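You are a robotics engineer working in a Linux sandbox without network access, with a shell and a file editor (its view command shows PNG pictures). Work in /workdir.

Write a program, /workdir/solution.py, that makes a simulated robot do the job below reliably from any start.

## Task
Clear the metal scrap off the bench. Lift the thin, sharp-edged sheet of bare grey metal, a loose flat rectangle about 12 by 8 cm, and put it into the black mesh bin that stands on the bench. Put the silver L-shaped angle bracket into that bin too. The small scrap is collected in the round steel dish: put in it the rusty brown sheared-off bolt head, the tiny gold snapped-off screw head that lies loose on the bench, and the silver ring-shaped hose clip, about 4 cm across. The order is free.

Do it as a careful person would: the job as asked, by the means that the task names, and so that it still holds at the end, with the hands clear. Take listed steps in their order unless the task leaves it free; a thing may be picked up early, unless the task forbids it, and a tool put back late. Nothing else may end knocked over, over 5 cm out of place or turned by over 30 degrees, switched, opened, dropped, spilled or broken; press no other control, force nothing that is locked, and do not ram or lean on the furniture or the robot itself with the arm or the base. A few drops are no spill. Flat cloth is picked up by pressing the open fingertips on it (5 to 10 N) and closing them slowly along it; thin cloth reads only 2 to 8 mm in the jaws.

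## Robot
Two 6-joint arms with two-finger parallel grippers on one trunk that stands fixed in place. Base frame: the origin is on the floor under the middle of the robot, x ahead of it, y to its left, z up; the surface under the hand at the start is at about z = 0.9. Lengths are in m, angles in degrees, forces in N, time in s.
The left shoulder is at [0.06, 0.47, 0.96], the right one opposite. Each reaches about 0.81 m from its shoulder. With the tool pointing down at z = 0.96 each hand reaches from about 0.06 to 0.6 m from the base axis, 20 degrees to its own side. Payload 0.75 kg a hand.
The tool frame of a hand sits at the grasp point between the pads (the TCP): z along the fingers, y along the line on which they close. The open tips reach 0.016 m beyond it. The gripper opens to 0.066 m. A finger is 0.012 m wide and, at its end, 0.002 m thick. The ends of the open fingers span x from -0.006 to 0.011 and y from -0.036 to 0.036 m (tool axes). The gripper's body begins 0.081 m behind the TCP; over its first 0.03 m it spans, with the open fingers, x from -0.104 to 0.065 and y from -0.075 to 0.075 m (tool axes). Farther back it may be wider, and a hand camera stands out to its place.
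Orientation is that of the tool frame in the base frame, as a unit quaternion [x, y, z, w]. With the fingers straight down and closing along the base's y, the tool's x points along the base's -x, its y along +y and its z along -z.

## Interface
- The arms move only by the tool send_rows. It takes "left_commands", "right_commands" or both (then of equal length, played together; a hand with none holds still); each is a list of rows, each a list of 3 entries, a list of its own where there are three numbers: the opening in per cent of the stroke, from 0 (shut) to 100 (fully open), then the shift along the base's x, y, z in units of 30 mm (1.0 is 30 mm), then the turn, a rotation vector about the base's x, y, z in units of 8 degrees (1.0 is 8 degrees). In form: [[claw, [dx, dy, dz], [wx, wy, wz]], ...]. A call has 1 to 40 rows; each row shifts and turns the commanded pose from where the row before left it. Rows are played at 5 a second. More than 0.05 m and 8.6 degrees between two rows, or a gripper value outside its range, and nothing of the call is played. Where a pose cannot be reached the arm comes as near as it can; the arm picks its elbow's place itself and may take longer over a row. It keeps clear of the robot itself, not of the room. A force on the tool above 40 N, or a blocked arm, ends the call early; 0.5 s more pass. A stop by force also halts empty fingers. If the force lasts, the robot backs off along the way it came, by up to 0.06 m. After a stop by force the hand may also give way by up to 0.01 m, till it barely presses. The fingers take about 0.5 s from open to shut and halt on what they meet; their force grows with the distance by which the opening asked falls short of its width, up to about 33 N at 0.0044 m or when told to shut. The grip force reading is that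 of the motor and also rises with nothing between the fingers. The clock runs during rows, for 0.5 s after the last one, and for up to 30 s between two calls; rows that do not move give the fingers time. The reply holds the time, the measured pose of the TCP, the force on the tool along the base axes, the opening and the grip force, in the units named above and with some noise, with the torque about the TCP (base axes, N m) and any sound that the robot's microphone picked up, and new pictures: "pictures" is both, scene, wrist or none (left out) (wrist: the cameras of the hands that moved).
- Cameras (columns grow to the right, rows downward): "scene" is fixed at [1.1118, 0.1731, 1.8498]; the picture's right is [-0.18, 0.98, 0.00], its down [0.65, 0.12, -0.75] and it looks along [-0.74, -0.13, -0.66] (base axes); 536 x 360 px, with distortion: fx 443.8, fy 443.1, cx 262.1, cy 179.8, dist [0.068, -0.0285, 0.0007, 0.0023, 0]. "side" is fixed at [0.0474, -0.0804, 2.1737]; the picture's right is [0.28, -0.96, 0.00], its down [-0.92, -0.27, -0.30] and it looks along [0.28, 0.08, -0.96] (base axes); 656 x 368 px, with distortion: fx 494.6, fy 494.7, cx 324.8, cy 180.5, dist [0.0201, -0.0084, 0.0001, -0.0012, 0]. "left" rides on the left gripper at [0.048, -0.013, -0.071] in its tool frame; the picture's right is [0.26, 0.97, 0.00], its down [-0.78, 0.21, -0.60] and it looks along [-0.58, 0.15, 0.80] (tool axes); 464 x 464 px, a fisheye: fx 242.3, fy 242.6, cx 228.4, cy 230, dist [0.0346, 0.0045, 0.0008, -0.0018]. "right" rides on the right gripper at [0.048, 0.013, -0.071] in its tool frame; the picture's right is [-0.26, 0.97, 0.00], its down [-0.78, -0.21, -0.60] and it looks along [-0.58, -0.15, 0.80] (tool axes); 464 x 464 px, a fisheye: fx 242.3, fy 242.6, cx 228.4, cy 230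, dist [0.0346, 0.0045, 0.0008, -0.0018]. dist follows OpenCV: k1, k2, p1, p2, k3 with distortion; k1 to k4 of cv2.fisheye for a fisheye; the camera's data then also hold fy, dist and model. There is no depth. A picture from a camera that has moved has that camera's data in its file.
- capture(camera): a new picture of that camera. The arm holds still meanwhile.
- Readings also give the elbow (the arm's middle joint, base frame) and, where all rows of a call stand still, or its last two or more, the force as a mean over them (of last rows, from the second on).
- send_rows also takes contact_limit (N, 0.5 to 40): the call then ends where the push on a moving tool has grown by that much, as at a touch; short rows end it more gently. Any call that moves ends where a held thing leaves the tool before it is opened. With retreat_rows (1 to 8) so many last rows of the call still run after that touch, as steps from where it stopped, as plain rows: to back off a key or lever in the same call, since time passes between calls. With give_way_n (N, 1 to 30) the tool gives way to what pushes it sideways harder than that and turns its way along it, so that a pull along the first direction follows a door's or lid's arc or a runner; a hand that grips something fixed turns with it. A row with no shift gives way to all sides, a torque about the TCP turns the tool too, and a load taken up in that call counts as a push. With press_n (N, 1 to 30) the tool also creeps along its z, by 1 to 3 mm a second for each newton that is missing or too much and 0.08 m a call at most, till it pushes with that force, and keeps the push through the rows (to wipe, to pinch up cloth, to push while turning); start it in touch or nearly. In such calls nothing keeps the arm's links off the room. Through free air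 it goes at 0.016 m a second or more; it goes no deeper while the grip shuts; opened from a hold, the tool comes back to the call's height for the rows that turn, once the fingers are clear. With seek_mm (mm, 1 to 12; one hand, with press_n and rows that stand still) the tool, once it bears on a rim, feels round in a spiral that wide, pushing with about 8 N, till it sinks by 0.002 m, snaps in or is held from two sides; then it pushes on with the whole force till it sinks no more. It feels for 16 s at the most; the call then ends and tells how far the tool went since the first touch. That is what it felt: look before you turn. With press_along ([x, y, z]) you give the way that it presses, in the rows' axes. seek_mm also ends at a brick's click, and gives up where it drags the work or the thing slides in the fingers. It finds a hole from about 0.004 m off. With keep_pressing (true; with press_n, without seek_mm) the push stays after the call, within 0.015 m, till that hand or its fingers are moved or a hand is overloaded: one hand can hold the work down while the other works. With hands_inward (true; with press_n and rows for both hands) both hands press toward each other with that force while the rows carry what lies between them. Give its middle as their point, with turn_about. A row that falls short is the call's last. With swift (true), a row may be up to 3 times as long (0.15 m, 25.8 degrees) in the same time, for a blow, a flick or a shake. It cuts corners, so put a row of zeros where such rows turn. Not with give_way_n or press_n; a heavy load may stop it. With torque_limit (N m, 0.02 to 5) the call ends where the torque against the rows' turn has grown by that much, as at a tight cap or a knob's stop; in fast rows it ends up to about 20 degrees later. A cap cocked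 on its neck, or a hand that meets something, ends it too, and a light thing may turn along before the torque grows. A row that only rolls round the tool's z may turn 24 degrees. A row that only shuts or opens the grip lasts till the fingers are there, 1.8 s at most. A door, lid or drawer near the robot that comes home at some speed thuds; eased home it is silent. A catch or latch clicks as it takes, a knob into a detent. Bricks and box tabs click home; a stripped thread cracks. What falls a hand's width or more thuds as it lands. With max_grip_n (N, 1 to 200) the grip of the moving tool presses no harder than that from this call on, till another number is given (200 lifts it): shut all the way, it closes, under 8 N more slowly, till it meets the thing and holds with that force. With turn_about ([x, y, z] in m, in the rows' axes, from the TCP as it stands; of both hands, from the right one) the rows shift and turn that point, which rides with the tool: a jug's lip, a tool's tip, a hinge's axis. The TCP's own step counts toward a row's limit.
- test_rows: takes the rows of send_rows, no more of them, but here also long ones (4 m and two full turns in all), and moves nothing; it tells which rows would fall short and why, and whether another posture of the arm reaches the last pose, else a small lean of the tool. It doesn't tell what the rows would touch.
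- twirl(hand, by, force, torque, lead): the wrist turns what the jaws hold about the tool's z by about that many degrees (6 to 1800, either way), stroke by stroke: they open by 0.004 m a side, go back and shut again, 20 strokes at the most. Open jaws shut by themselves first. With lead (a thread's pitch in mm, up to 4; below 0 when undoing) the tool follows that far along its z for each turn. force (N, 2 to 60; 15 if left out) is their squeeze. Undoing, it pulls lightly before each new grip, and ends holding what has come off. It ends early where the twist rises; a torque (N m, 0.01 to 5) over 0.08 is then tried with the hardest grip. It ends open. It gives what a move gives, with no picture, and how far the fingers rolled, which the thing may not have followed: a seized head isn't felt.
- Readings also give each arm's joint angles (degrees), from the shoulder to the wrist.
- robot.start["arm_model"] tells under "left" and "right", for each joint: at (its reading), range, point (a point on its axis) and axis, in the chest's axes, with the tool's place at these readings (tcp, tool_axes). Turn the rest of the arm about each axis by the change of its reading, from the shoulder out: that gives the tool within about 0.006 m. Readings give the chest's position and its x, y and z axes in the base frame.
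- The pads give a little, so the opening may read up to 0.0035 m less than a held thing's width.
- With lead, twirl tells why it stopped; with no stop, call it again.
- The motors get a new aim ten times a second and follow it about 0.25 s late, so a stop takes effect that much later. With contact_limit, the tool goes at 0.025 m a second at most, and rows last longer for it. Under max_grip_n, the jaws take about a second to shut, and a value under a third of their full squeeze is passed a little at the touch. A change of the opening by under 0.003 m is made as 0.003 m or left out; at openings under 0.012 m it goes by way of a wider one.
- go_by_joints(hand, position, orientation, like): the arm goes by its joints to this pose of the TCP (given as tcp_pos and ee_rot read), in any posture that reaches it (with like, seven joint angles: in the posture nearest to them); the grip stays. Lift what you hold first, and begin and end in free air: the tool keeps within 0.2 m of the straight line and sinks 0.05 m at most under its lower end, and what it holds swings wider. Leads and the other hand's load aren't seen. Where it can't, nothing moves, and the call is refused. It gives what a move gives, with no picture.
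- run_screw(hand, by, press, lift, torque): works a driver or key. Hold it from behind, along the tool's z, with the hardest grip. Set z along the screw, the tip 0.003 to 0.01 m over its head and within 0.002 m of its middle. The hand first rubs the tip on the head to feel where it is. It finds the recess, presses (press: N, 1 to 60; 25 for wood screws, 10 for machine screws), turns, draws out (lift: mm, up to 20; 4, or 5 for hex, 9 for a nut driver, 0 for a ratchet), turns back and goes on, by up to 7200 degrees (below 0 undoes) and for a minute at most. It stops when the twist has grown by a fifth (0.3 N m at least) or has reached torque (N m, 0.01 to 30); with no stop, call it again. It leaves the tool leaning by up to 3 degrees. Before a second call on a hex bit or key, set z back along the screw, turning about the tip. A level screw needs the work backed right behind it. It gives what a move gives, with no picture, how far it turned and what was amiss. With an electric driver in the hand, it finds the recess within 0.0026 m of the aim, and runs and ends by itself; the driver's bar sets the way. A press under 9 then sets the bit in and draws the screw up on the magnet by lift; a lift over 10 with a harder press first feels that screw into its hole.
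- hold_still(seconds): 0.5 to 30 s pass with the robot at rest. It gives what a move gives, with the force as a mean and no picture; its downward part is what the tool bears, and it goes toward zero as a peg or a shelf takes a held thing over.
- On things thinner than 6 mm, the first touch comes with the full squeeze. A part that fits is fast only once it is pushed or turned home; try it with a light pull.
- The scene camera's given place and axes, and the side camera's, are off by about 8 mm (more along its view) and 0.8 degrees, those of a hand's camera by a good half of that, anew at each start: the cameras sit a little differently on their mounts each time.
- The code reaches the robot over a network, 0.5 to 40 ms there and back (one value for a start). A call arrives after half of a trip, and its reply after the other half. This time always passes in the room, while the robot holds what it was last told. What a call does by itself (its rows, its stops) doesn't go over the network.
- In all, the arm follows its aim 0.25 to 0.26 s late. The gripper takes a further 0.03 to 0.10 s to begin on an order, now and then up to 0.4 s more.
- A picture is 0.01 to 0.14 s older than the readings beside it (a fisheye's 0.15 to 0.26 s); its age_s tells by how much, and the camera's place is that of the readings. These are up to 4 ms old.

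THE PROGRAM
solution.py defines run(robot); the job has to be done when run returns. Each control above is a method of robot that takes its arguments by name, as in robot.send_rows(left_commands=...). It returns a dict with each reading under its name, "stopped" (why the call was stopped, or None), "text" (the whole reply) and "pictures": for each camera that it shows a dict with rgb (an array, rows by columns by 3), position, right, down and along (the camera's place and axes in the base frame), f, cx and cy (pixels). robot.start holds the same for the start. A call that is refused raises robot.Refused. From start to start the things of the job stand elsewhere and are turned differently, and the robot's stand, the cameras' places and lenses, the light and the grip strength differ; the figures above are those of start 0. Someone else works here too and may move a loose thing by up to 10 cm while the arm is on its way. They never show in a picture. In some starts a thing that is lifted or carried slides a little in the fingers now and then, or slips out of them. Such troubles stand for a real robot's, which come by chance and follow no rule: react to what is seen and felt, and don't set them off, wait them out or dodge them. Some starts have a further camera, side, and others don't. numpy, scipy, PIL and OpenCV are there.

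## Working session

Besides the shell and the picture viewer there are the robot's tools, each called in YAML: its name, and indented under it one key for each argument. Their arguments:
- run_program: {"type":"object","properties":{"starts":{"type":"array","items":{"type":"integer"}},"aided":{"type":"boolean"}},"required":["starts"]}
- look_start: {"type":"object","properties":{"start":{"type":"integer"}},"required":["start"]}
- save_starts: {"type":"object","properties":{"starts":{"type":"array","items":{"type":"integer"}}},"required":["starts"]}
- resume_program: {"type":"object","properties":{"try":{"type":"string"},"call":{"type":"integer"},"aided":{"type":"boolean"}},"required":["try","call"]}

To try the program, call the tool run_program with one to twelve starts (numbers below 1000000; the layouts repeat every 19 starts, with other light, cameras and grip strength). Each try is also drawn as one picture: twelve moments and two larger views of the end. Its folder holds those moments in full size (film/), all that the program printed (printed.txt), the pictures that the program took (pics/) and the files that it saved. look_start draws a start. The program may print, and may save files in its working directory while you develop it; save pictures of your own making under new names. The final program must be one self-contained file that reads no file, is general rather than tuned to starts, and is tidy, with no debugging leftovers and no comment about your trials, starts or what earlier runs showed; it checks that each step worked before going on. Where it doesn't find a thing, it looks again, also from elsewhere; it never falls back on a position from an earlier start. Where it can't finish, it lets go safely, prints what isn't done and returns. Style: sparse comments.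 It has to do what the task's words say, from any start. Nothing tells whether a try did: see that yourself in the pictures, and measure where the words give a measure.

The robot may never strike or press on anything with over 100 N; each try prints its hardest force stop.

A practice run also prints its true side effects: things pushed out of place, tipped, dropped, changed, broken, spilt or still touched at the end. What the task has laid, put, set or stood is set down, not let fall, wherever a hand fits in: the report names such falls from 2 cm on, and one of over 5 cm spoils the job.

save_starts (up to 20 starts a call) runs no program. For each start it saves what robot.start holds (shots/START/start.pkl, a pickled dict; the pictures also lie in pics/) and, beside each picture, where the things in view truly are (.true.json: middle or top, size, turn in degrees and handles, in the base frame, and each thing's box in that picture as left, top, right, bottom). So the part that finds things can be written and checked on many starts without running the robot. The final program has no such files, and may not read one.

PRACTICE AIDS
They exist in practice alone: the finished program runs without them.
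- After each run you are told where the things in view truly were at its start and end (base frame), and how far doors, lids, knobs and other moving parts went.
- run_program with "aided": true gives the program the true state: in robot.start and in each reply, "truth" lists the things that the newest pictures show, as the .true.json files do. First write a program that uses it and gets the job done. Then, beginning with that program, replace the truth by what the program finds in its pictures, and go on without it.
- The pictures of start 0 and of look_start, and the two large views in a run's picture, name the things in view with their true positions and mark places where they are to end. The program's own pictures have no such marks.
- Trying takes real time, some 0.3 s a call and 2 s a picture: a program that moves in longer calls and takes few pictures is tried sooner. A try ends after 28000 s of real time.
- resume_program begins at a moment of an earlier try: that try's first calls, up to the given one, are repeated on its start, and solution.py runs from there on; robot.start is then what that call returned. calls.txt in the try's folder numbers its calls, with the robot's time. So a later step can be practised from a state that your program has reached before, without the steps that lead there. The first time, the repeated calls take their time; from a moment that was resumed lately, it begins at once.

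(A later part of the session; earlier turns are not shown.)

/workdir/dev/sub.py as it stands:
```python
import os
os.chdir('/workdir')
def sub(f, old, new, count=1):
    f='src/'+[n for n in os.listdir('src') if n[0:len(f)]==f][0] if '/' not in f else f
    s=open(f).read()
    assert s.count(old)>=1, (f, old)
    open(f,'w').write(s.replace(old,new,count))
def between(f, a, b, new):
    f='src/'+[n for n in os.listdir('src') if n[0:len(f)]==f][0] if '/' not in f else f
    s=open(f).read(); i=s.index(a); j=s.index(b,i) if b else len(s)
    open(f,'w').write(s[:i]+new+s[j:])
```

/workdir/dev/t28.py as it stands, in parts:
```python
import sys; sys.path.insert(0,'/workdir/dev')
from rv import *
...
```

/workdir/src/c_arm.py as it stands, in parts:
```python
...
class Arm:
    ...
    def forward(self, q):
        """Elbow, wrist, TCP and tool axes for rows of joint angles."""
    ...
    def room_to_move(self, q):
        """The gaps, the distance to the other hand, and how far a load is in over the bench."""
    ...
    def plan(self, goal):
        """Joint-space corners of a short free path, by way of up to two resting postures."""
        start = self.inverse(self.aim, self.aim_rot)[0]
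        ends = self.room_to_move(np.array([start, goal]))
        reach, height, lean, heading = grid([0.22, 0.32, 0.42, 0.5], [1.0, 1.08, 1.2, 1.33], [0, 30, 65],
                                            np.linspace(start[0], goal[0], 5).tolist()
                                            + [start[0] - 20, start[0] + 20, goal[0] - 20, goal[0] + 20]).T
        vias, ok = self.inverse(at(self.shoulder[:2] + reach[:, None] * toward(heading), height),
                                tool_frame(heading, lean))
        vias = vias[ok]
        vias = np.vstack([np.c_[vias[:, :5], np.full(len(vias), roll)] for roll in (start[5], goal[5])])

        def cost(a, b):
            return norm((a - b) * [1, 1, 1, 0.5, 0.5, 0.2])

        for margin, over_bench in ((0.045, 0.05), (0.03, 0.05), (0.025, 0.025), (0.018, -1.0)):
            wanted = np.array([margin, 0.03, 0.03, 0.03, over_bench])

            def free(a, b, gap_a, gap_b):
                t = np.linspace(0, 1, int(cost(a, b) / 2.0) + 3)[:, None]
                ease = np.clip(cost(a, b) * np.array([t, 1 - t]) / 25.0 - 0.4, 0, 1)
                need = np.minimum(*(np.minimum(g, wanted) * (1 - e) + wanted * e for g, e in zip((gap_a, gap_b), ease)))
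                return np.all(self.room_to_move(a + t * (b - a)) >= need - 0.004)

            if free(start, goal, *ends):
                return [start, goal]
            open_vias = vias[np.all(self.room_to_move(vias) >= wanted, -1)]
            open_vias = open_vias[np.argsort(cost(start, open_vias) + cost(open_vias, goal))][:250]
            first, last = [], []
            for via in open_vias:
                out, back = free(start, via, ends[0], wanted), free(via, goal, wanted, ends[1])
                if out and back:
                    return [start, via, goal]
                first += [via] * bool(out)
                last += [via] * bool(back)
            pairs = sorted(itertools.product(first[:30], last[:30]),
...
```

```bash
cd /workdir && cat src/e_job.py
```

```text
# ---------------------------------------------------------------- the job

HOVER = 0.075
CARRY = 0.08
JAW_OPENING = {"clip": STROKE, "bolt": 0.036, "screw": 0.032, "bracket": STROKE}
HELD_WIDTH = {"clip": (0.0385, 0.053), "bolt": (0.005, 0.019), "screw": (0.001, 0.014), "bracket": (0.0008, 0.04),
              "sheet": (0.0008, 0.007)}
DISH_SPOTS = {"clip": (0.018, 0.0), "bolt": (-0.024, 0.02), "screw": (-0.024, -0.02)}
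SHEET_INSET = 0.016
WRIST_GIVE = 0.005
PINCH_PITCH, PINCH_HEIGHT, PINCH_OPENING, PINCH_OFF_SHOULDER = 12.0, 0.016, 0.046, 0.29
PINCH_LIFTS = [0.0, -0.008, 0.008]
LEANS = [0, -10, 10, -20, 20, -30, 28, -40]
AHEAD = np.array([1.0, 0.0, 0.0])


def upright_poses(leans):
    heading, lean = grid(np.arange(0, 360, 7.5), leans).T
    return heading, lean, tool_frame(heading, lean)


def lean_cost(lean):
    """Leaning is awkward, most so where it brings the camera down to a grazing view."""
    return (lean / np.where(lean > 0, 13, 20)) ** 2


def tcp_over(xy, rot, floor=BENCH):
    """The TCP that has the lowest part of the fingertips on the floor at that place."""
    tilt = -rot[..., 2, 0]
    bite = (0.001 + 0.004 * np.clip(3 * tilt, -1, 1))[..., None] * rot[..., 0] + (TIP - 0.003) * rot[..., 2]
    return at(xy - bite[..., :2], floor - TIP * rot[..., 2, 2] + 0.007 * np.abs(tilt))


def ways_to_hold(name, seen):
    """Places to pinch a thing from above: point, closing direction, height of the fingertips and a cost."""
    if name != "bracket":
        return [(seen.xy, seen.yaw + 90, 0.0, 0)]
    table = {"flat": [([0.0015, 0, 0.03], [1, 0, 0], 0.016, 0), ([0.0015, 0, 0.03], [0, 1, 0], 0.016, 3)],
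             "on edge": [([0.0015, 0, 0.025], [1, 0, 0], 0.01, 0), ([0.025, 0, 0.0015], [0, 0, 1], 0.01, 0)],
             "tent": [([0, 0, 0], [0, 1, 0], 0.01, 0)]}[seen.lie]
    ends = [bracket_points(np.array([point, np.add(point, way)]), seen.lie, seen.xy, seen.yaw)
            for point, way, *_ in table]
    return [(a[:2], float(bearing(b - a)), *hold[2:]) for (a, b), hold in zip(ends, table)]


def bracket_balls(seen):
    pts = [[0.0015, y, d][::s] for s in (1, -1) for y in (-0.009, 0.009) for d in (0.008, 0.025, 0.042)]
    return np.c_[bracket_points(np.array(pts), seen.lie, seen.xy, seen.yaw), np.full(len(pts), 0.013)]


def sheet_load(rot, inset=SHEET_INSET, yaw=90.0):
    """Balls over the pinched sheet, in the tool's frame."""
    ahead, left = (grid(np.linspace(-0.05, 0.05, 5), [-0.03, 0, 0.03]) @ turn(2, yaw)[:2, :2].T).T
    return np.c_[left * rot[1, 0], 0 * left, ahead + inset + 0.015, np.full(len(left), 0.016)]


def holds(arm, name):
    return arm.width > 0.8 * HELD_WIDTH[name][0]


def check_hold(arm, name):
    if not holds(arm, name):
        raise Setback("the %s slipped out of the fingers" % name)


class Grasp:
    def __init__(self, arm, cost, pos, rot, hold=0):
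        self.arm, self.cost, self.pos, self.rot, self.hold = arm, cost, pos, rot, hold


class Job:
    def __init__(self, robot):
        self.robot, self.room = robot, Room()
        self.arms = Arm(robot, "left", self.room), Arm(robot, "right", self.room)
        self.arms[0].other, self.arms[1].other = self.arms[::-1]
        self.scout = Scout(robot, self.room, self.arms)
        self.done, self.dropped, self.misses = set(), {}, {name: [] for name in FINDERS}
        self.failed_pinches = 0

    # -- choosing poses

    def shunned(self, name, arms, rot):
        """Extra cost of poses like those that have failed on this thing."""
        return sum(4 * (norm(turn_between(g.rot, rot)) < 35) + 1.5 for g in self.misses[name] if g.arm in arms)

    def grasp_for(self, arm, name, seen):
        """The arm's best way to take a thing from above."""
        heading, lean, rot = upright_poses(LEANS)
        opening, options = JAW_OPENING[name], []
        for hold, (xy, closing, height, penalty) in enumerate(ways_to_hold(name, seen)):
            pos = tcp_over(xy, rot, BENCH + height)
            skew = np.abs(wrap(heading + 90 - closing, 180))
            cost = penalty + lean_cost(lean) + arm.rate(pos, rot, opening, skip=(name,))
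            cost += 0.5 * arm.rate(pos + HOVER * UP, rot, skip=(name,))
            cost += arm.turn_cost(rot) + self.shunned(name, [arm], rot)
            cost += 6 * ramp(self.room.edge + 0.015 - pos[:, 0] + np.abs(rot[:, 0, 1]) * opening / 2, 0, 0.015)
            if name == "clip":
                cost += np.where(skew < 40, (skew / 30) ** 2, np.inf)
            if name == "bracket":
                cost += np.where(skew < 16, (skew / 6) ** 2, np.inf)
            i = np.argmin(cost)
            options.append(Grasp(arm, cost[i], pos[i], rot[i], hold))
        return min(options, key=lambda grasp: grasp.cost)

    def setting_pose(self, arm, xy, floor, opening, load, leans, skip=()):
        heading, lean, rot = upright_poses(leans)
        pos = tcp_over(xy, rot, floor)
        cost = ((lean - leans[0]) / 16) ** 2 + arm.rate(pos, rot, opening, load, skip)
        cost += 0.5 * arm.rate(pos + HOVER * UP, rot, STROKE, load, skip)
        cost += arm.turn_cost(rot)
        i = np.argmin(cost)
        return Grasp(arm, cost[i], pos[i], rot[i])

    def dish_pose(self, arm, name):
        return self.setting_pose(arm, self.room.dish + DISH_SPOTS[name], BENCH + DISH_FLOOR, JAW_OPENING[name],
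                                 Arm.NO_LOAD, [0, -10, 10, 20, 28], ("dish", name))

    def bin_poses(self, arm, load):
        """The pose to come in from, above the rim, and the deepest safe pose to let go; None if there is none."""
        centre, rim = self.room.bin, BENCH + BIN_HEIGHT
        lean, swing, short, z, slant = grid(np.arange(10, 71, 10), [-24, -12, 0, 12, 24], np.arange(-0.02, 0.11, 0.015),
                                            rim + np.arange(-0.12, 0.1, 0.015), [0, 1]).T
        heading = arm.heading_to(centre) + swing
        pos, rot = at(centre - short[:, None] * toward(heading), z), tool_frame(heading, lean)
        balls = pos[:, None] + load[:, :3] @ np.swapaxes(rot, -1, -2)
        inside = (norm(balls[..., :2] - centre) + load[:, 3]).max(-1) < BIN_RIM - 0.028
        way = UP - slant[:, None] * rot[..., 2]
        climb_out = np.maximum(rim + 0.05 - (balls[..., 2] - load[:, 3]).min(-1), 0.0)
        entry = pos + way * (climb_out / way[:, 2])[:, None]
        pos, rot, entry = pos[inside], rot[inside], entry[inside]
        cost = (pos[:, 2] - rim) / 0.025
        for t in np.linspace(0, 1, 5):
            cost += arm.rate(pos + t * (entry - pos), rot, 0.04, load, margin=0.03) / 5
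        i = np.argmin(cost)
        return (entry[i], pos[i], rot[i]) if np.isfinite(cost[i]) else None

    def delivers(self, arm, name):
        if name in DISH_SPOTS:
            return self.dish_pose(arm, name).cost < 25
        if len(arm.load):
            load = arm.load
        elif name == "sheet":
            load = sheet_load(self.pinch_pose(arm, 0.0)[1], SHEET_INSET + 0.01) + [0, 0, 0, 0.004]
        else:
            load = np.c_[0.035 * circle(6), np.tile([0.015, 0.018], (6, 1))]
        return self.bin_poses(arm, load) is not None

    def choose_grasp(self, name):
        grasps = [self.grasp_for(arm, name, self.scout.leads[name]) for arm in self.arms]
        grasps = [grasp for grasp in grasps if np.isfinite(grasp.cost)]
        if not grasps:
            near = self.scout.leads[name].xy
            self.scout.misleads[name].append(near)
            self.scout.lose(name, near)
            raise Setback("no hand gets at the %s" % name)
        return min(grasps, key=lambda grasp: grasp.cost + (0 if self.delivers(grasp.arm, name) else 12))

    # -- taking from above

    def look_from(self, pose, name, above=HOVER):
        self.misses[name].append(pose)
        pose.arm.go(pose.pos + above * UP, pose.rot)
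        seen = self.scout.steady(pose.arm, name)
        self.misses[name].pop()
        return seen

    def hover(self, name):
        """Brings a hand over the thing, as often as its place or the best way to it changes."""
        grasp = self.choose_grasp(name)
        for _ in range(5):
            arm = grasp.arm
            LOG("hover", name, arm.side, round(grasp.cost, 1), grasp.pos.round(3), np.degrees(np.arccos(-grasp.rot[2, 2])).round(), bearing(-grasp.rot[:, 0]).round(), grasp.hold)
            self.look_from(grasp, name)
            self.scout.bin_moved()
            there, grasp = grasp, self.choose_grasp(name)
            if (grasp.arm is arm and norm(grasp.pos - there.pos) < 0.025
                    and norm(turn_between(there.rot, grasp.rot)) < 25):
                break
        return grasp

    def aim_at(self, grasp, name, floor=BENCH):
        """Corrects the grasp's place by a new picture; tells whether the thing still showed there."""
        arm, before = grasp.arm, self.scout.leads[name]
        view = self.scout.hand_view(arm)
        view.pos = view.pos + (BENCH - floor) * UP
        seen = self.scout.spot(view, name, before.xy, 0.04)
        LOG("aim", name, arm.pos.round(4), seen and (seen.xy.round(4), round(seen.quality, 2), round(seen.yaw)))
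        if seen is None or seen.lie != before.lie:
            return False
        (xy, closing, *_), (old_xy, old_closing, *_) = (ways_to_hold(name, s)[grasp.hold] for s in (seen, before))
        if norm(xy - old_xy) > 0.02 or name == "bracket" and abs(wrap(closing - old_closing, 180)) > 15:
            return False
        self.scout.set_lead(name, seen)
        grasp.pos = at(tcp_over(xy, grasp.rot), grasp.pos[2])
        return True

    def touch_down(self, grasp, name):
        """Sets the fingertips on the bench round a small thing, anew if a picture shows them off its middle."""
        arm = grasp.arm
        arm.sink(grasp.pos + 0.022 * UP)
        self.aim_at(grasp, name)
        for tries_left in (2, 1, 0):
            if not arm.feel(-UP, grasp.pos):
                raise Setback("the fingers felt no bench under the %s" % name)
            self.aim_at(grasp, name, BENCH + arm.pos[2] - grasp.pos[2])
            miss = at(grasp.pos - arm.pos, 0.0) @ arm.rot
            LOG("miss", (miss * 1e3).round(1))
            if not tries_left or np.all(np.abs(miss[:2]) < [0.004, 0.006]):
                break
            arm.rise(grasp.pos[2] + 0.035)
            arm.sink(grasp.pos + 0.022 * UP)

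    def take(self, name):
        grasp = self.hover(name)
        arm = grasp.arm
        self.misses[name].append(grasp)
        arm.jaws(JAW_OPENING[name])
        arm.go(grasp.pos + 0.045 * UP, grasp.rot)
        if not (self.aim_at(grasp, name) or self.aim_at(grasp, name)):
            raise Setback("the %s is no longer under the hand" % name)
        if name == "bracket":
            for height in (0.025, 0.008, 0.0, 0.0):
                arm.sink(grasp.pos + height * UP)
        else:
            self.touch_down(grasp, name)
        self.grip(arm, name, self.load_of(arm, name))
        arm.rise(grasp.pos[2] + CARRY)
        check_hold(arm, name)
        self.misses[name].pop()
        return arm

    def load_of(self, arm, name):
        seen = self.scout.leads[name]
        if name == "bracket":
            balls = bracket_balls(seen)
        else:
            radius = max(BULK[name][0] - 0.006, 0.0)
            balls = np.c_[at(seen.xy + radius * circle(8), BENCH + 0.006), np.full(8, 0.006)]
        return np.c_[(balls[:, :3] - arm.pos) @ arm.rot, balls[:, 3]]

    def grip(self, arm, name, load):
        """Closes gently, so that a thing caught askew isn't squeezed out, and only then with the whole force."""
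        arm.shut(gently=True)
        LOG("gentle", arm.width, arm.force)
        low, high = HELD_WIDTH[name]
        if not low < arm.width < high:
            raise Setback("the jaws missed the %s" % name)
        arm.shut(gently=False)
        LOG("grip", name, arm.width, arm.force)
        check_hold(arm, name)
        arm.load, arm.taken_at = load, (arm.pos.copy(), arm.aim_rot)
        self.scout.set_lead(name, None)
        self.dropped.pop(name, None)

    # -- putting away

    def set_down(self, arm, name, pos):
        """Lowers the held thing till it touches, opens a little and draws the hand up."""
        arm.sink(pos + 0.024 * UP)
        arm.feel(-UP, pos, early=0.018)
        check_hold(arm, name)
        arm.load = Arm.NO_LOAD
        arm.jaws(arm.width + 0.014)
        arm.rise(pos[2] + HOVER)
        arm.jaws(STROKE)

    def over_dish(self, arm, name):
        """Brings the hand over the thing's spot in the dish and sees that the dish stands still there."""
        for _ in range(6):
            pose = self.dish_pose(arm, name)
            if not np.isfinite(pose.cost):
                raise Setback("the %s hand can't reach the dish" % arm.side)
            arm.travel(pose.pos + (CARRY - DISH_FLOOR) * UP, pose.rot)
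            seen = find_dish(self.scout.hand_view(arm), self.room.dish, 0.14)
            LOG("dish", arm.pos.round(3), seen and (seen.xy.round(4), round(seen.quality, 2)))
            if seen is None:
                self.scout.recover_dish(arm)
                continue
            change = seen.xy - self.room.dish
            self.scout.dish_doubt = 1.0
            self.scout.note_dish(seen)
            if norm(change) < 0.004:
                return pose.pos + at(change, 0.0)
        raise Setback("the dish was not found standing still")

    def in_dish(self, arm, name):
        view = self.scout.hand_view(arm)
        self.scout.note_dish(find_dish(view, self.room.dish, 0.14))
        seen = self.scout.spot(view, name, self.room.dish, DISH_RIM - 0.006 - BULK[name][0], BENCH + DISH_FLOOR)
        LOG("in dish", name, seen and ((seen.xy - self.room.dish).round(3), round(seen.quality, 2)))
        return seen is not None

    def look_into_dish(self, name):
        """Whether the thing lies in the dish, as seen from up to three sides."""
        heading, lean, rot = upright_poses([0, 15])
        shunned = np.zeros(len(heading))
        for _ in range(3):
            pos = at(self.room.dish - 0.02 * toward(heading), BENCH + 0.1)
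            floor = at(self.room.dish + 0.045 * circle(12), BENCH + DISH_FLOOR)
            arm, pos, chosen = self.scout.vantage(self.arms, pos, rot, floor, shunned)
            shunned += 8 * (norm(turn_between(chosen, rot)) < 50)
            arm.go(pos, chosen)
            if self.in_dish(arm, name):
                return True
        return False

    def rule_out_bench(self, name, near):
        """Makes sure that a thing whose arrival was neither seen nor heard doesn't lie on the bench."""
        self.scout.lose(name, near)
        self.scout.search([name], 4)
        if self.scout.sees(name):
            raise Setback("the %s lies on the bench again" % name)

    def put_in_dish(self, arm, name):
        self.set_down(arm, name, self.over_dish(arm, name))
        if not (self.in_dish(arm, name) or self.look_into_dish(name)):
            self.rule_out_bench(name, self.room.dish)

    def put_in_bin(self, arm, name):
        self.scout.bin_moved()
        for _ in range(4):
            poses = self.bin_poses(arm, arm.load)
            if poses is None:
                raise Setback("the %s hand can't reach into the bin" % arm.side)
            entry, low, rot = poses
            arm.travel(entry + 0.01 * UP, rot)
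            arm.settle(entry, 0.006, 2)
            LOG("bin", entry.round(3), low.round(3), np.degrees(np.arccos(-rot[2, 2])).round(), self.room.bin.round(3))
            if not self.scout.bin_moved():
                break
        else:
            raise Setback("the bin was not found standing still")
        for part in (0.5, 1.0):
            arm.shift(part * (low - arm.pos))
        check_hold(arm, name)
        LOG("release", (arm.pos - low).round(3), arm.gaps(arm.inverse(arm.pos, arm.rot)[0]).round(3))
        arm.load = Arm.NO_LOAD
        arm.jaws(0.04)
        landed = arm.heard
        for part in (0.5, 1.0):
            arm.shift(part * (entry - arm.pos))
        arm.jaws(STROKE)
        if not landed:
            self.rule_out_bench(name, self.room.bin)

    def hand_over(self, arm, name):
        """Sets the thing down where the other hand can take it."""
        room, sheet = self.room, self.scout.leads.get("sheet")
        spots = grid(np.arange(room.edge + 0.06, 0.5, 0.03), np.arange(-0.3, 0.31, 0.03))
        free = np.minimum(room.low_gap(at(spots, BENCH)), room.bin_gap(at(spots, BENCH)) - 0.03) > 0.06
        if sheet is not None:
            free &= norm(spots - sheet.xy) > 0.12
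        taken_pos, taken_rot = arm.taken_at
        lean = math.degrees(math.atan2(-taken_rot[2, 0], -taken_rot[2, 2]))
        leans, options = [lean] if name == "bracket" else [lean, 0, 10, 20], []
        for xy in spots[free]:
            mine = self.setting_pose(arm, xy, BENCH, JAW_OPENING[name], arm.load, leans)
            theirs = self.setting_pose(arm.other, xy, BENCH, STROKE, Arm.NO_LOAD, [0, 10, 20])
            options.append((mine.cost + 2 * theirs.cost, mine))
        cost, pose = min(options, key=lambda option: option[0], default=(np.inf, None))
        if not np.isfinite(cost):
            raise Setback("there is no place to pass the %s on" % name)
        pos = at(pose.pos, taken_pos[2])
        LOG("hand over", name, pos.round(3), round(cost, 1))
        arm.travel(pos + CARRY * UP, pose.rot)
        self.set_down(arm, name, pos)
        self.scout.lose(name, pos)
        self.scout.scan(arm, self.scout.hand_view(arm), [name])

    # -- the sheet

    def pinch_pose(self, arm, y):
        """The hand nearly level before the bench's edge, one finger over the other."""
        rot = tool_frame(0.0, 90 - PINCH_PITCH, -90.0 if arm.side == "right" else 90.0)
        return np.array([self.room.edge - 0.01, y, BENCH + PINCH_HEIGHT]), rot

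    def choose_pinch(self, sheet):
        options = []
        for arm in self.arms:
            if self.delivers(arm, "sheet"):
                for y in arm.shoulder[1] - np.sign(arm.shoulder[1]) * np.arange(PINCH_OFF_SHOULDER, 0.55, 0.02):
                    pos, rot = self.pinch_pose(arm, y)
                    way = pos + np.array([[0.01, 0, 0], [-0.075, 0, 0], [-0.075, 0, 0.06], [0.04, 0, 0.07]])
                    cost = arm.rate(way, np.tile(rot, (len(way), 1, 1)), load=sheet_load(rot), margin=0.025).mean()
                    stops = [sheet.xy, np.array([self.room.edge + 0.052, y]), np.array([self.room.edge + 0.028, y])]
                    cost += sum(self.drag_pose(a, b).cost for a, b in zip(stops, stops[1:])) / 2
                    options.append((cost + abs(y - sheet.xy[1]) / 0.06, arm, y))
        cost, arm, y = min(options, key=lambda option: option[0], default=(np.inf, None, None))
        if not np.isfinite(cost):
            raise Setback("there is no way to take the sheet")
        return arm, y

    def drag_pose(self, start, end):
        heading, lean, rot = upright_poses(LEANS[:6])
        options = []
        for arm in self.arms:
            cost = 2 * lean_cost(lean) + sum(arm.rate(tcp_over(xy, rot) + h * UP, rot, 0.0, margin=0.025)
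                                             for xy in np.linspace(start, end, 3) for h in (0.003, HOVER)) / 3
            cost += self.shunned("sheet", [arm], rot)
            i = np.argmin(cost)
            options.append(Grasp(arm, cost[i], tcp_over(start, rot[i]), rot[i]))
        return min(options, key=lambda grasp: grasp.cost)

    def view_sheet(self):
        """The sheet and the x of the bench's edge before it, both from one picture taken from above."""
        sheet, edge = self.scout.leads["sheet"], self.room.edge
        heading, lean, x, y, z = grid(np.arange(-90, 91, 15), [-20, -10, 0, 10, 20], np.arange(0, 0.13, 0.03),
                                      [-0.04, 0, 0.04], [0.13, 0.17]).T
        pts = np.vstack([sheet_outline(np.array([[*sheet.xy, 1, sheet.yaw]]), -0.01)[0],
                         at(grid([edge - 0.02, edge + 0.02], sheet.xy[1] + np.linspace(-0.15, 0.15, 15)), BENCH)])
        rot = tool_frame(heading, lean)
        cost = (heading / 60) ** 2 + 20 * z + self.shunned("sheet", self.arms, rot)
        arm, pos, rot = self.scout.vantage(self.arms, np.c_[edge + x, sheet.xy[1] + y, BENCH + z], rot, pts, cost)
        sheet, view = self.look_from(Grasp(arm, 0.0, pos, rot), "sheet", 0.0)
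        edge, _, quality = find_edge(view, sheet.xy[1], 0.17, (edge - 0.05, edge + 0.05))
        LOG("sheet", arm.side, sheet.xy.round(4), round(edge, 4), round(quality, 2), round(self.room.edge, 4))
        return sheet, edge if quality > 0.4 else None

    def drag_sheet(self, start, end):
        """Presses the shut fingertips on the sheet and slides it."""
        press = np.array([0.012, 0.0]) if end[0] < self.room.edge + 0.04 else np.zeros(2)
        pose = self.drag_pose(start + press, end + press)
        if not np.isfinite(pose.cost):
            raise Setback("no hand can slide the sheet")
        arm = pose.arm
        seen, _ = self.look_from(pose, "sheet")
        if norm(seen.xy - start) > 0.03:
            return
        arm.jaws(0.0)
        pos = tcp_over(seen.xy + press, pose.rot, BENCH + 0.003)
        arm.sink(pos + 0.022 * UP)
        if not arm.feel(-UP, pos):
            raise Setback("the fingers felt no sheet")
        view = self.scout.hand_view(arm)
        LOG("under", np.nanmean(around(view, view.grey, arm.pos[:2], arm.pos[2] - TIP, (0.012, 0.02))).round(2), middling(around(view, view.grey, arm.pos[:2], arm.pos[2] - TIP, (0.012, 0.02))))
        if middling(around(view, view.grey, arm.pos[:2], arm.pos[2] - TIP, (0.012, 0.02))) < 0.3:
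            raise Setback("the sheet is no longer under the hand")
        arm.shift(-0.005 * UP)
        goal, slack = arm.pos[:2] + (end - start) * (1 + WRIST_GIVE / norm(end - start)), arm.aim - arm.pos
        for _ in range(12):
            left = goal - arm.pos[:2]
            LOG("drag", (left * 1e3).round(1), arm.force, round((arm.aim - arm.pos)[2] * 1e3, 1))
            if abs(left[0]) < 0.0015 and abs(left[1]) < 0.01:
                break
            arm.shift(at(left * min(0.75, 0.05 / norm(left)), 0.0), 0.008)
        arm.shift(at(slack - (arm.aim - arm.pos), 0.0))
        LOG("eased", ((goal - arm.pos[:2]) * 1e3).round(1), arm.force)
        arm.rise(pos[2] + 0.05)
        arm.jaws(STROKE)
        seen.xy = seen.xy + end - start

    def take_sheet(self):
        """Slides the sheet part way over the bench's edge and pinches it there by its faces."""
        arm, y = self.choose_pinch(self.scout.leads["sheet"])
        LOG("pinch at", arm.side, round(y, 3))
        for _ in range(7):
            sheet, edge = self.view_sheet()
            inset = sheet.xy[0] - (self.room.edge if edge is None else edge)
            if edge is not None and inset < SHEET_INSET + 0.008 and abs(sheet.xy[1] - y) < 0.03:
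                break
            last_leg = edge is not None and inset < 0.075 and abs(sheet.xy[1] - y) < 0.025
            goal = [sheet.xy[0] - inset + SHEET_INSET, sheet.xy[1]] if last_leg else [sheet.xy[0] - inset + 0.052, y]
            self.drag_sheet(sheet.xy, np.array(goal))
        else:
            raise Setback("the sheet would not slide to the edge")
        pos, rot = self.pinch_pose(arm, sheet.xy[1])
        pos[2] += PINCH_LIFTS[self.failed_pinches % len(PINCH_LIFTS)]
        arm.go(pos - 0.075 * AHEAD + 0.05 * UP, rot)
        self.failed_pinches += 1
        arm.jaws(PINCH_OPENING)
        arm.shift(-0.04 * UP)
        arm.settle(pos - 0.06 * AHEAD, 0.003, 5)
        self.scout.hand_view(arm)  #dbg
        if not arm.feel(AHEAD, pos, 0.035, 0.035):
            raise Setback("the lower finger did not find the bench's edge")
        arm.settle(arm.pos - 0.006 * AHEAD, 0.002, 3)
        self.scout.hand_view(arm)  #dbg
        self.grip(arm, "sheet", sheet_load(rot, inset, sheet.yaw))
        self.failed_pinches -= 1
        self.scout.hand_view(arm)  #dbg
        arm.rise(BENCH + 0.04)
        arm.shift(0.04 * (AHEAD + UP))
        check_hold(arm, "sheet")
        return arm

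    # -- the whole

    def recover(self, name):
        """Leaves both hands empty, open and clear of the bench."""
        for arm in self.arms:
            if len(arm.load) and holds(arm, name):
                pos, rot = arm.taken_at
                arm.travel(pos + CARRY * UP, rot)
                self.set_down(arm, name, pos)
                self.scout.lose(name, pos)
            elif len(arm.load):
                self.dropped[name] = arm.pos + arm.rot @ arm.load[:, :3].mean(0)
                arm.load = Arm.NO_LOAD
                self.scout.lose(name, arm.pos)
            if arm.pos[2] < BENCH + HOVER:
                arm.jaws(min(arm.width + 0.02, STROKE))
                if arm.rot[2, 2] > -0.5:
                    arm.shift([self.room.edge - 0.085 - arm.pos[0], 0, 0])
                arm.rise(BENCH + HOVER)
            if arm.claw < 100:
                arm.jaws(STROKE)

    def fell_in(self, name):
        """Whether a thing that slipped out of the fingers and isn't on the bench has landed where it belongs."""
        spot = self.dropped.get(name)
        if spot is None or self.scout.sees(name):
            return False
        if name in DISH_SPOTS:
            return norm(spot[:2] - self.room.dish) < DISH_RIM + 0.1 and self.look_into_dish(name)
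        return norm(spot[:2] - self.room.bin) < BIN_RIM + 0.04 and spot[2] > BENCH + BIN_HEIGHT - 0.15

    def clear(self, name):
        """One try at putting a thing where it belongs."""
        self.scout.search([name])
        if not self.fell_in(name):
            if self.scout.leads[name] is None or self.room.bin is None or self.room.dish is None:
                raise Setback("the %s or its container was not found" % name)
            arm = self.take_sheet() if name == "sheet" else self.take(name)
            if not self.delivers(arm, name):
                self.hand_over(arm, name)
                return
            (self.put_in_dish if name in DISH_SPOTS else self.put_in_bin)(arm, name)
        self.scout.set_lead(name, None)
        self.done.add(name)

    def work(self):
        attempt(self.scout.begin)
        attempt(self.scout.search, FINDERS)
        for name in list(FINDERS) * 2:
            for _ in range(4):
                if name not in self.done and not attempt(self.clear, name):
                    attempt(self.recover, name)
        for arm in self.arms:
            attempt(arm.park)


def attempt(step, *args):
    try:
        step(*args)
    except Exception as setback:
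        LOG("" if isinstance(setback, Setback) else "CRASH " + __import__("traceback").format_exc())
        print("Setback: %s." % setback)
        return False
    return True


def run(robot):
    job = Job(robot)
    with np.errstate(invalid="ignore"):
        job.work()
    missing = [name for name in FINDERS if name not in job.done]
    print("Not done: " + ", ".join(missing) if missing else "All the scrap is cleared.")
```

```bash
cd /workdir && cat src/a_geom.py src/d_scout.py; python dev/plan_low.py
```

```text
"""Clears the metal scrap off the bench: sheet and bracket into the bin, small parts into the dish."""
import copy
import itertools
import math

import cv2
import numpy as np
from scipy import ndimage, optimize
from scipy.spatial.transform import Rotation

BENCH = 0.9
TIP = 0.016
STAND_TOP, STAND_FRONT = 0.833, 0.185
BIN_FOOT, BIN_RIM, BIN_HEIGHT, BIN_BAND = 0.109, 0.127, 0.287, 0.028
DISH_RIM, DISH_HEIGHT, DISH_FLOOR = 0.072, 0.042, 0.014
SHEET = np.array([0.12, 0.08])
LEG, LEG_WIDTH = 0.05, 0.035
CLIP_RADIUS = 0.0205
STROKE, REACH = 0.066, 0.72
HAND_EYE = np.array([0.048, 0.0, -0.071])
UP = np.array([0.0, 0.0, 1.0])


class Setback(Exception):
    """A step did not work out; the thing has to be looked for and tried again."""


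def norm(v):
    return np.linalg.norm(v, axis=-1)


def wrap(deg, period=360.0):
    return (deg + period / 2) % period - period / 2


def toward(deg):
    a = np.radians(deg)
    return np.stack([np.cos(a), np.sin(a)], -1)


def bearing(v):
    return np.degrees(np.arctan2(v[..., 1], v[..., 0]))


def at(xy, z):
    xy = np.asarray(xy, float)[..., :2]
    return np.concatenate([xy, np.broadcast_to(z, xy.shape[:-1])[..., None]], -1)


def turn(axis, deg):
    """Rotation matrices about the x (0), y (1) or z (2) axis."""
    a = np.radians(deg)
    i, j = (axis + 1) % 3, (axis + 2) % 3
    m = np.zeros(np.shape(a) + (3, 3))
    m[..., axis, axis] = 1
    m[..., i, i] = m[..., j, j] = np.cos(a)
    m[..., j, i], m[..., i, j] = np.sin(a), -np.sin(a)
    return m


def turn_between(old, new):
    return np.degrees(Rotation.from_matrix(new @ old.T).as_rotvec())


def tool_frame(heading, lean=0.0, roll=0.0):
    """Fingers down, then leaning to point along the heading, then rolled about their own axis."""
    return turn(2, heading) @ turn(1, 180.0 - lean) @ turn(2, roll)


def grid(*axes):
    return np.stack(np.meshgrid(*axes, indexing="ij"), -1).reshape(-1, len(axes))


def circle(count):
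    return toward(np.arange(count) * 360.0 / count)



# ---------------------------------------------------------------- keeping track

FINDERS = {"clip": find_clip, "bolt": find_bolt, "screw": find_screw, "bracket": find_bracket, "sheet": find_sheet}
BULK = {"clip": (0.029, 0.012), "bolt": (0.009, 0.009), "screw": (0.006, 0.008), "bracket": (0.033, 0.05)}


def likeliest(readings):
    values, doubts = zip(*readings)
    return np.average(values, 0, np.power(doubts, -2.0))


class Scout:
    """Takes the pictures and keeps the best knowledge of where everything is."""

    def __init__(self, robot, room, arms):
        self.robot, self.room, self.arms = robot, room, arms
        self.leads, self.misleads = dict.fromkeys(FINDERS), {name: [] for name in FINDERS}
        self.edges, self.dish_doubt = [], 1.0
        self.in_scene, self.scene_errors = {}, [(np.zeros(2), 0.016)]
        self.open_jaws, self.mounts, self.first_views = {arm: [] for arm in arms}, {}, {}
        self.stations = []
        self.cells = at(grid(np.arange(0.22, 0.63, 0.025), np.arange(-0.72, 0.73, 0.025)), BENCH)
        self.unseen = self.likely = np.exp(-norm((self.cells[:, :2] - [0.3, 0.0]) / [0.25, 0.6]) ** 2)

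    def begin(self):
        pictures = self.robot.start["pictures"]
        for camera in ("scene", "side"):
            if camera in pictures:
                self.overview(camera, pictures[camera])
        for arm in self.arms:
            self.scan(arm, self.hand_view(arm, pictures.get(arm.side)), FINDERS)

    def view(self, camera, picture, **setting):
        first = self.first_views.get(camera)
        view = View(picture, self.room, first and first.wood, **setting)
        self.first_views.setdefault(camera, view)
        return view

    def fixed_view(self, camera, picture=None):
        picture = picture or self.robot.capture(camera=camera)["pictures"][camera]
        balls = [ball for arm in self.arms for ball in zip(*arm.spheres(arm.inverse(arm.pos, arm.rot)[0]))]
        return self.view(camera, picture, balls=balls)

    def hand_view(self, arm, picture=None):
        if picture is None:
            arm.read(self.robot.hold_still(seconds=0.5))
            picture = self.robot.capture(camera=arm.side)["pictures"][arm.side]
        shots = self.open_jaws[arm]
        if arm.width > STROKE - 0.001 and (len(shots) < 4 or arm not in self.mounts):
            shots.append(np.asarray(picture["rgb"], np.float32)[..., :3].mean(-1))
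            mount = camera_mount(picture, arm.pos, arm.rot, np.max(shots, 0))
            if mount is not None:
                self.mounts[arm] = mount
        return self.view(arm.side, picture, hand=(arm.pos, arm.rot, arm.width), mount=self.mounts.get(arm, np.zeros(3)))

    def overview(self, camera="scene", picture=None):
        """Finds the edge, the bin, the dish and the sheet in a fixed camera's picture."""
        view, middle = self.fixed_view(camera, picture), np.array([0.3, 0.0])
        self.note_edge(find_edge(view, 0.0, 0.5), 0.02)
        self.note_bin(find_bin(view, middle, 0.6), camera)
        self.note_dish(find_dish(view, middle, 0.6), camera)
        self.note("sheet", find_sheet(view, middle, 0.6))

    def note_edge(self, edge, doubt):
        if edge[2] > 0.85 and abs(edge[1]) < 0.15:
            self.edges.append((edge[0], doubt))
            self.room.edge = likeliest(self.edges)

    def place_bin(self, name, seen, camera):
        """The bin is followed in the scene camera, whose error is learnt from what other cameras show too."""
        if camera == "scene":
            self.in_scene[name] = seen.xy
        elif name in self.in_scene and norm(self.in_scene[name] - seen.xy) < 0.04:
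            self.scene_errors.append((self.in_scene[name] - seen.xy, seen.doubt))
        if "bin" in self.in_scene:
            self.room.bin = self.in_scene["bin"] - likeliest(self.scene_errors)

    def note_bin(self, seen, camera=None):
        if seen is not None:
            self.room.bin = seen.xy
            self.place_bin("bin", seen, camera)

    def note_dish(self, seen, camera=None):
        if seen is None:
            return
        self.place_bin("dish", seen, camera)
        moved = self.room.dish is not None and norm(seen.xy - self.room.dish) > 2 * (seen.doubt + self.dish_doubt)
        if seen.doubt < self.dish_doubt or (moved and seen.quality > 0.75):
            self.room.dish, self.dish_doubt = seen.xy, seen.doubt

    def recover_dish(self, arm):
        """Looks for a dish that has been moved: with the scene camera, else from higher up."""
        self.dish_doubt = 1.0
        self.overview()
        if self.dish_doubt == 1.0:
            x, y, z, heading = grid([-0.12, -0.06, 0], [-0.06, 0, 0.06], [0.15, 0.2], np.arange(0, 360, 30)).T
            pos, rot = at(self.room.dish + np.c_[x, y], BENCH + z), tool_frame(heading, 10.0)
            around_dish = at(self.room.dish + 0.12 * circle(12), BENCH + DISH_HEIGHT)
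            arm.travel(*self.vantage([arm], pos, rot, around_dish)[1:])
            self.note_dish(find_dish(self.hand_view(arm), self.room.dish, 0.2))

    def bin_moved(self):
        seen = find_bin(self.fixed_view("scene"), self.room.bin, 0.14)
        LOG("check bin", seen and (seen.xy.round(3), round(seen.quality, 2)), self.in_scene, self.room.bin.round(3))
        if seen is None or norm(seen.xy - self.in_scene.get("bin", self.room.bin)) < 0.025:
            return False
        self.note_bin(seen, "scene")
        return True

    def surroundings(self, view):
        """Brings the edge, the bin and the dish up to date from a hand's picture."""
        room, here = self.room, view.hand[0]
        if view.pos[0] > room.edge:
            reach = norm(here - [room.edge, here[1], BENCH])
            self.note_edge(find_edge(view, here[1], 0.12, (room.edge - 0.06, room.edge + 0.06)), 0.003 + 0.06 * reach)
        if room.bin is None:
            self.note_bin(find_bin(view, here, 0.35))
        self.note_dish(find_dish(view, *((here, 0.35) if room.dish is None else (room.dish, 0.13))))

    def on_bench(self, sightings):
        room = self.room
        return [s for s in sightings if s.xy[0] > room.edge - 0.01 - s.doubt
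                and any(norm(s.xy - arm.shoulder[:2]) < REACH for arm in self.arms)
                and (room.dish is None or norm(s.xy - room.dish) > DISH_RIM - 0.005)
                and (room.bin is None or norm(s.xy - room.bin) > BIN_FOOT - 0.01)]

    def trust(self, name, seen):
        if seen is None:
            return -1.0
        return seen.quality - 6 * seen.doubt - 0.25 * sum(norm(seen.xy - xy) < 0.035 for xy in self.misleads[name])

    def sees(self, name):
        return self.trust(name, self.leads[name]) > 0.45

    def note(self, name, sightings):
        self.set_lead(name, max([self.leads[name]] + self.on_bench(sightings), key=lambda s: self.trust(name, s)))

    def set_lead(self, name, seen):
        self.leads[name] = seen
        self.room.lumps.pop(name, None)
        if seen is not None and name in BULK:
            self.room.lumps[name] = (seen.xy, *BULK[name])

    def lose(self, name, near):
        """Forgets a thing's place, so that the next search begins round there."""
        self.set_lead(name, None)
        self.stations = []
        self.unseen = 0.2 * self.likely + np.exp(-(norm(self.cells[:, :2] - near[:2]) / 0.13) ** 2)

    def shows(self, arm, pos, rot, pts):
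        """Which of the points the open hand's camera has in view, for one pose or for rows of them."""
        view = self.first_views[arm.side]
        from_pos, from_rot, _ = view.hand
        return np.isfinite(view.sample(view.clear, from_pos + (pts - pos[..., None, :]) @ rot @ from_rot.T))

    def vantage(self, arms, pos, rot, pts, cost=0.0, margin=0.04):
        """Of the given arms and poses, those that show the points best."""
        costs = np.array([cost + arm.rate(pos, rot, margin=margin) + norm(pos - arm.pos)
                          + 15 * (1 - self.shows(arm, pos, rot, pts).mean(-1)) for arm in arms])
        which, i = np.unravel_index(np.argmin(costs), costs.shape)
        if not np.isfinite(costs[which, i]):
            raise Setback("no hand gets to a place to look from")
        return arms[which], pos[i], rot[i]

    def in_sight(self, arm, pos, rot):
        """Which cells of the bench the open hand's camera shows well from a pose."""
        eye = pos + rot @ HAND_EYE
        return (self.shows(arm, pos, rot, self.cells) & ~behind_bin(self.room, eye, self.cells)
                & (norm(self.cells - eye) < 0.33) & (self.cells[:, 0] > self.room.edge - 0.02))

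    def scan(self, arm, view, names):
        self.surroundings(view)
        for name in names:
            self.note(name, FINDERS[name](view, arm.pos, 0.25))
        self.unseen = np.where(self.in_sight(arm, arm.pos, arm.rot), 0.2, 1.0) * self.unseen

    def next_station(self):
        """The arm and pose that show most of what has been seen least."""
        options = []
        farthest = self.room.edge + 0.03 if self.room.bin is None else 0.6
        for arm in self.arms:
            x, y, swing, lean = grid(np.arange(self.room.edge + 0.02, farthest, 0.075), np.arange(-0.6, 0.61, 0.1),
                                     [-70, -35, 0, 35, 70], [-10, 5, 20]).T
            pos = at(np.c_[x, y], BENCH + TIP + 0.15)
            rot = tool_frame(bearing(pos - arm.shoulder) + swing, lean)
            cost = arm.rate(pos, rot, margin=0.05)
            for i in np.flatnonzero(np.isfinite(cost)):
                repeats = sum(norm(pos[i] - p) < 0.11 and norm(turn_between(r, rot[i])) < 40 for p, r in self.stations)
                effort = 1 + 0.1 * cost[i] + 0.5 * norm(pos[i] - arm.pos) + 2 * repeats
                options.append((self.unseen @ self.in_sight(arm, pos[i], rot[i]) / effort, arm, pos[i], rot[i]))
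        return max(options, key=lambda option: option[0])[1:]

    def search(self, names, looks=14):
        """Looks over the bench, from ever new places, till the named things and both containers are found."""
        for look in range(looks):
            missing = [name for name in names if self.trust(name, self.leads[name]) < 0.55 - 0.02 * look]
            if not missing and self.room.bin is not None and self.room.dish is not None:
                return
            arm, pos, rot = self.next_station()
            self.stations.append((pos, rot))
            arm.go(pos, rot)
            self.scan(arm, self.hand_view(arm), names)
            LOG("search", arm.side, pos.round(2), {n: (s.xy.round(3), round(s.quality, 2)) for n, s in self.leads.items() if s and n in names})

    def spot(self, view, name, near, span, floor=BENCH):
        """The thing as a hand's picture shows it close by, or None."""
        found = FINDERS[name](view, near, span) if floor == BENCH else FINDERS[name](view, near, span, floor)
        found = [s for s in found if norm(s.xy - near[:2]) < span]
        return max(self.on_bench(found) if floor == BENCH else found, key=lambda s: s.quality, default=None)

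    def steady(self, arm, name):
        """Looks till the thing is seen twice in the same place, since someone may be moving it."""
        expected, last = self.leads[name].xy, None
        for _ in range(5):
            view = self.hand_view(arm)
            seen = self.spot(view, name, expected, 0.15)
            LOG("steady", name, seen and (seen.xy.round(4), round(seen.quality, 2), round(seen.yaw), seen.lie))
            if seen and last and norm(seen.xy - last.xy) < 0.004:
                self.surroundings(view)
                self.set_lead(name, seen)
                return seen, view
            last = seen or last
        self.misleads[name].append(expected)
        self.lose(name, expected)
        raise Setback("the %s is not where it was seen" % name)
0 clip n3 z1.00 len0.24 bin0.052 x0.03 t0 | bolt n2 z1.00 len0.13 bin0.062 x0.09 t0 | screw n3 z1.20 len0.49 bin0.043 x0.01 t0 |
1 clip n3 z1.00 len0.33 bin0.044 x0.02 t0 | bolt n2 z1.00 len0.16 bin0.187 x0.05 t0 | screw n2 z1.00 len0.18 bin0.089 x0.07 t0 |
2 clip n3 z1.08 len0.31 bin0.052 x0.06 t0 | bolt n2 z1.00 len0.14 bin0.138 x0.08 t0 | screw n3 z1.20 len0.52 bin0.044 x0.06 t0 |
3 clip n3 z1.20 len0.57 bin0.042 x0.02 t0 | bolt n2 z1.00 len0.13 bin0.066 x0.11 t0 | screw n4 z1.33 len0.89 bin0.031 x0.04 t1 |
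4 clip n2 z1.00 len0.26 bin0.062 x0.07 t0 | bolt n2 z1.00 len0.19 bin0.068 x0.15 t0 | screw n2 z1.00 len0.28 bin0.061 x0.03 t0 |
5 clip n2 z1.00 len0.23 bin0.080 x0.04 t0 | bolt n2 z1.00 len0.11 bin0.188 x0.10 t0 | screw n3 z1.08 len0.32 bin0.044 x0.05 t0 |
6 clip n2 z1.00 len0.15 bin0.079 x0.12 t0 | bolt n2 z1.00 len0.10 bin0.160 x0.13 t0 | screw n3 z1.33 len0.79 bin0.044 x0.01 t0 |
7 clip n3 z1.08 len0.38 bin0.043 x0.08 t0 | bolt n2 z1.00 len0.16 bin0.134 x0.08 t0 | screw n3 z1.00 len0.29 bin0.066 x0.01 t0 |
8 clip n3 z1.08 len0.41 bin0.049 x0.05 t0 | bolt n2 z1.00 len0.13 bin0.195 x0.08 t0 | screw n3 z1.20 len0.60 bin0.046 x0.05 t0 |
9 clip n2 z1.00 len0.16 bin0.056 x0.09 t0 | bolt n2 z1.01 len0.18 bin0.117 x0.04 t0 | screw relay |
10 clip n3 z1.00 len0.28 bin0.046 x0.03 t0 | bolt n2 z1.00 len0.15 bin0.061 x0.07 t0 | screw n3 z1.00 len0.33 bin0.042 x0.10 t0 |
11 clip n3 z1.33 len0.78 bin0.042 x0.02 t0 | bolt n2 z1.01 len0.20 bin0.094 x0.05 t0 | screw n2 z1.00 len0.16 bin0.068 x0.09 t0 |
12 clip n2 z1.00 len0.18 bin0.051 x0.19 t0 | bolt n2 z1.00 len0.16 bin0.177 x0.04 t0 | screw n2 z1.00 len0.24 bin0.116 x0.00 t0 |
13 clip n2 z1.00 len0.18 bin0.055 x0.14 t0 | bolt n2 z1.00 len0.20 bin0.191 x0.02 t0 | screw n3 z1.00 len0.39 bin0.036 x0.08 t0 |
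14 clip n3 z1.00 len0.20 bin0.045 x0.08 t0 | bolt n2 z1.00 len0.16 bin0.099 x0.18 t0 | screw n3 z1.00 len0.19 bin0.050 x0.11 t0 |
15 clip n3 z1.08 len0.40 bin0.055 x0.03 t0 | bolt n2 z1.00 len0.16 bin0.058 x0.20 t0 | screw n2 z1.00 len0.20 bin0.046 x0.12 t0 |
16 clip n2 z1.00 len0.20 bin0.110 x0.14 t0 | bolt n2 z1.00 len0.12 bin0.254 x0.11 t0 | screw n2 z1.00 len0.26 bin0.101 x0.07 t0 |
17 clip n3 z1.08 len0.32 bin0.043 x0.04 t0 | bolt n2 z1.00 len0.09 bin0.064 x0.21 t0 | screw n4 z1.20 len0.57 bin0.041 x0.07 t0 |
18 clip n2 z1.00 len0.14 bin0.063 x0.13 t0 | bolt n2 z1.01 len0.23 bin0.081 x0.01 t0 | screw n3 z1.08 len0.36 bin0.048 x0.01 t0 |
```

```bash
cd /workdir && cp -r src /tmp/src_before_low && python - <<'EOF'
import sys; sys.path.insert(0,'/workdir/dev')
from sub import *
sub('c','''        """Joint-space corners of a short free path, by way of up to two resting postures."""
''','''        """Joint-space corners of a short free path, by way of up to two resting postures; a load is kept low."""
''')
sub('c','''        for margin, over_bench in ((0.045, 0.05), (0.03, 0.05), (0.025, 0.025), (0.018, -1.0)):
            wanted''','''        demands = [(0.045, 0.05, np.inf), (0.03, 0.05, np.inf), (0.025, 0.025, np.inf), (0.018, -1.0, np.inf)]
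        if len(self.load):
            low = self.forward(np.array([start, goal]))[2][:, 2].max() + 0.1
            demands = [(0.045, 0.05, low), (0.035, 0.05, low), (0.03, 0.025, low)] + demands
        for margin, over_bench, ceiling in demands:
            wanted''')
sub('c','''            open_vias = vias[np.all(self.room_to_move(vias) >= wanted, -1)]
''','''            open_vias = vias[np.all(self.room_to_move(vias) >= wanted, -1) & (self.forward(vias)[2][:, 2] < ceiling)]
''')
EOF
python dev/plan_low.py
```

```text
0 clip n3 z1.00 len0.24 bin0.052 x0.03 t0 | bolt n2 z1.00 len0.13 bin0.062 x0.09 t0 | screw n3 z1.08 len0.41 bin0.050 x0.01 t0 |
1 clip n3 z1.00 len0.33 bin0.044 x0.02 t0 | bolt n2 z1.00 len0.16 bin0.187 x0.05 t0 | screw n2 z1.00 len0.18 bin0.089 x0.07 t0 |
2 clip n3 z1.08 len0.31 bin0.052 x0.06 t0 | bolt n2 z1.00 len0.14 bin0.138 x0.08 t0 | screw n3 z1.08 len0.35 bin0.041 x0.07 t0 |
3 clip n3 z1.08 len0.43 bin0.047 x0.02 t0 | bolt n2 z1.00 len0.13 bin0.066 x0.11 t0 | screw n4 z1.08 len0.45 bin0.028 x0.03 t0 |
4 clip n2 z1.00 len0.26 bin0.062 x0.07 t0 | bolt n2 z1.00 len0.19 bin0.068 x0.15 t0 | screw n2 z1.00 len0.28 bin0.061 x0.03 t0 |
5 clip n2 z1.00 len0.23 bin0.080 x0.04 t0 | bolt n2 z1.00 len0.11 bin0.188 x0.10 t0 | screw n3 z1.08 len0.32 bin0.044 x0.05 t0 |
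6 clip n2 z1.00 len0.15 bin0.079 x0.12 t0 | bolt n2 z1.00 len0.10 bin0.160 x0.13 t0 | screw n3 z1.08 len0.41 bin0.041 x0.01 t0 |
7 clip n3 z1.08 len0.38 bin0.043 x0.08 t0 | bolt n2 z1.00 len0.16 bin0.134 x0.08 t0 | screw n3 z1.00 len0.29 bin0.066 x0.01 t0 |
8 clip n3 z1.08 len0.41 bin0.049 x0.05 t0 | bolt n2 z1.00 len0.13 bin0.195 x0.08 t0 | screw n3 z1.08 len0.45 bin0.049 x0.05 t0 |
9 clip n2 z1.00 len0.16 bin0.056 x0.09 t0 | bolt n2 z1.01 len0.18 bin0.117 x0.04 t0 | screw relay |
10 clip n3 z1.00 len0.28 bin0.046 x0.03 t0 | bolt n2 z1.00 len0.15 bin0.061 x0.07 t0 | screw n3 z1.00 len0.33 bin0.042 x0.10 t0 |
11 clip n3 z1.08 len0.40 bin0.053 x0.02 t0 | bolt n2 z1.01 len0.20 bin0.094 x0.05 t0 | screw n2 z1.00 len0.16 bin0.068 x0.09 t0 |
12 clip n2 z1.00 len0.18 bin0.051 x0.19 t0 | bolt n2 z1.00 len0.16 bin0.177 x0.04 t0 | screw n2 z1.00 len0.24 bin0.116 x0.00 t0 |
13 clip n2 z1.00 len0.18 bin0.055 x0.14 t0 | bolt n2 z1.00 len0.20 bin0.191 x0.02 t0 | screw n3 z1.00 len0.39 bin0.036 x0.08 t0 |
14 clip n3 z1.00 len0.20 bin0.045 x0.08 t0 | bolt n2 z1.00 len0.16 bin0.099 x0.18 t0 | screw n3 z1.00 len0.19 bin0.050 x0.11 t0 |
15 clip n3 z1.08 len0.40 bin0.055 x0.03 t0 | bolt n2 z1.00 len0.16 bin0.058 x0.20 t0 | screw n2 z1.00 len0.20 bin0.046 x0.12 t0 |
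16 clip n2 z1.00 len0.20 bin0.110 x0.14 t0 | bolt n2 z1.00 len0.12 bin0.254 x0.11 t0 | screw n2 z1.00 len0.26 bin0.101 x0.07 t0 |
17 clip n3 z1.08 len0.32 bin0.043 x0.04 t0 | bolt n2 z1.00 len0.09 bin0.064 x0.21 t0 | screw n4 z1.08 len0.45 bin0.043 x0.05 t0 |
18 clip n2 z1.00 len0.14 bin0.063 x0.13 t0 | bolt n2 z1.01 len0.23 bin0.081 x0.01 t0 | screw n3 z1.08 len0.36 bin0.048 x0.01 t0 |
```

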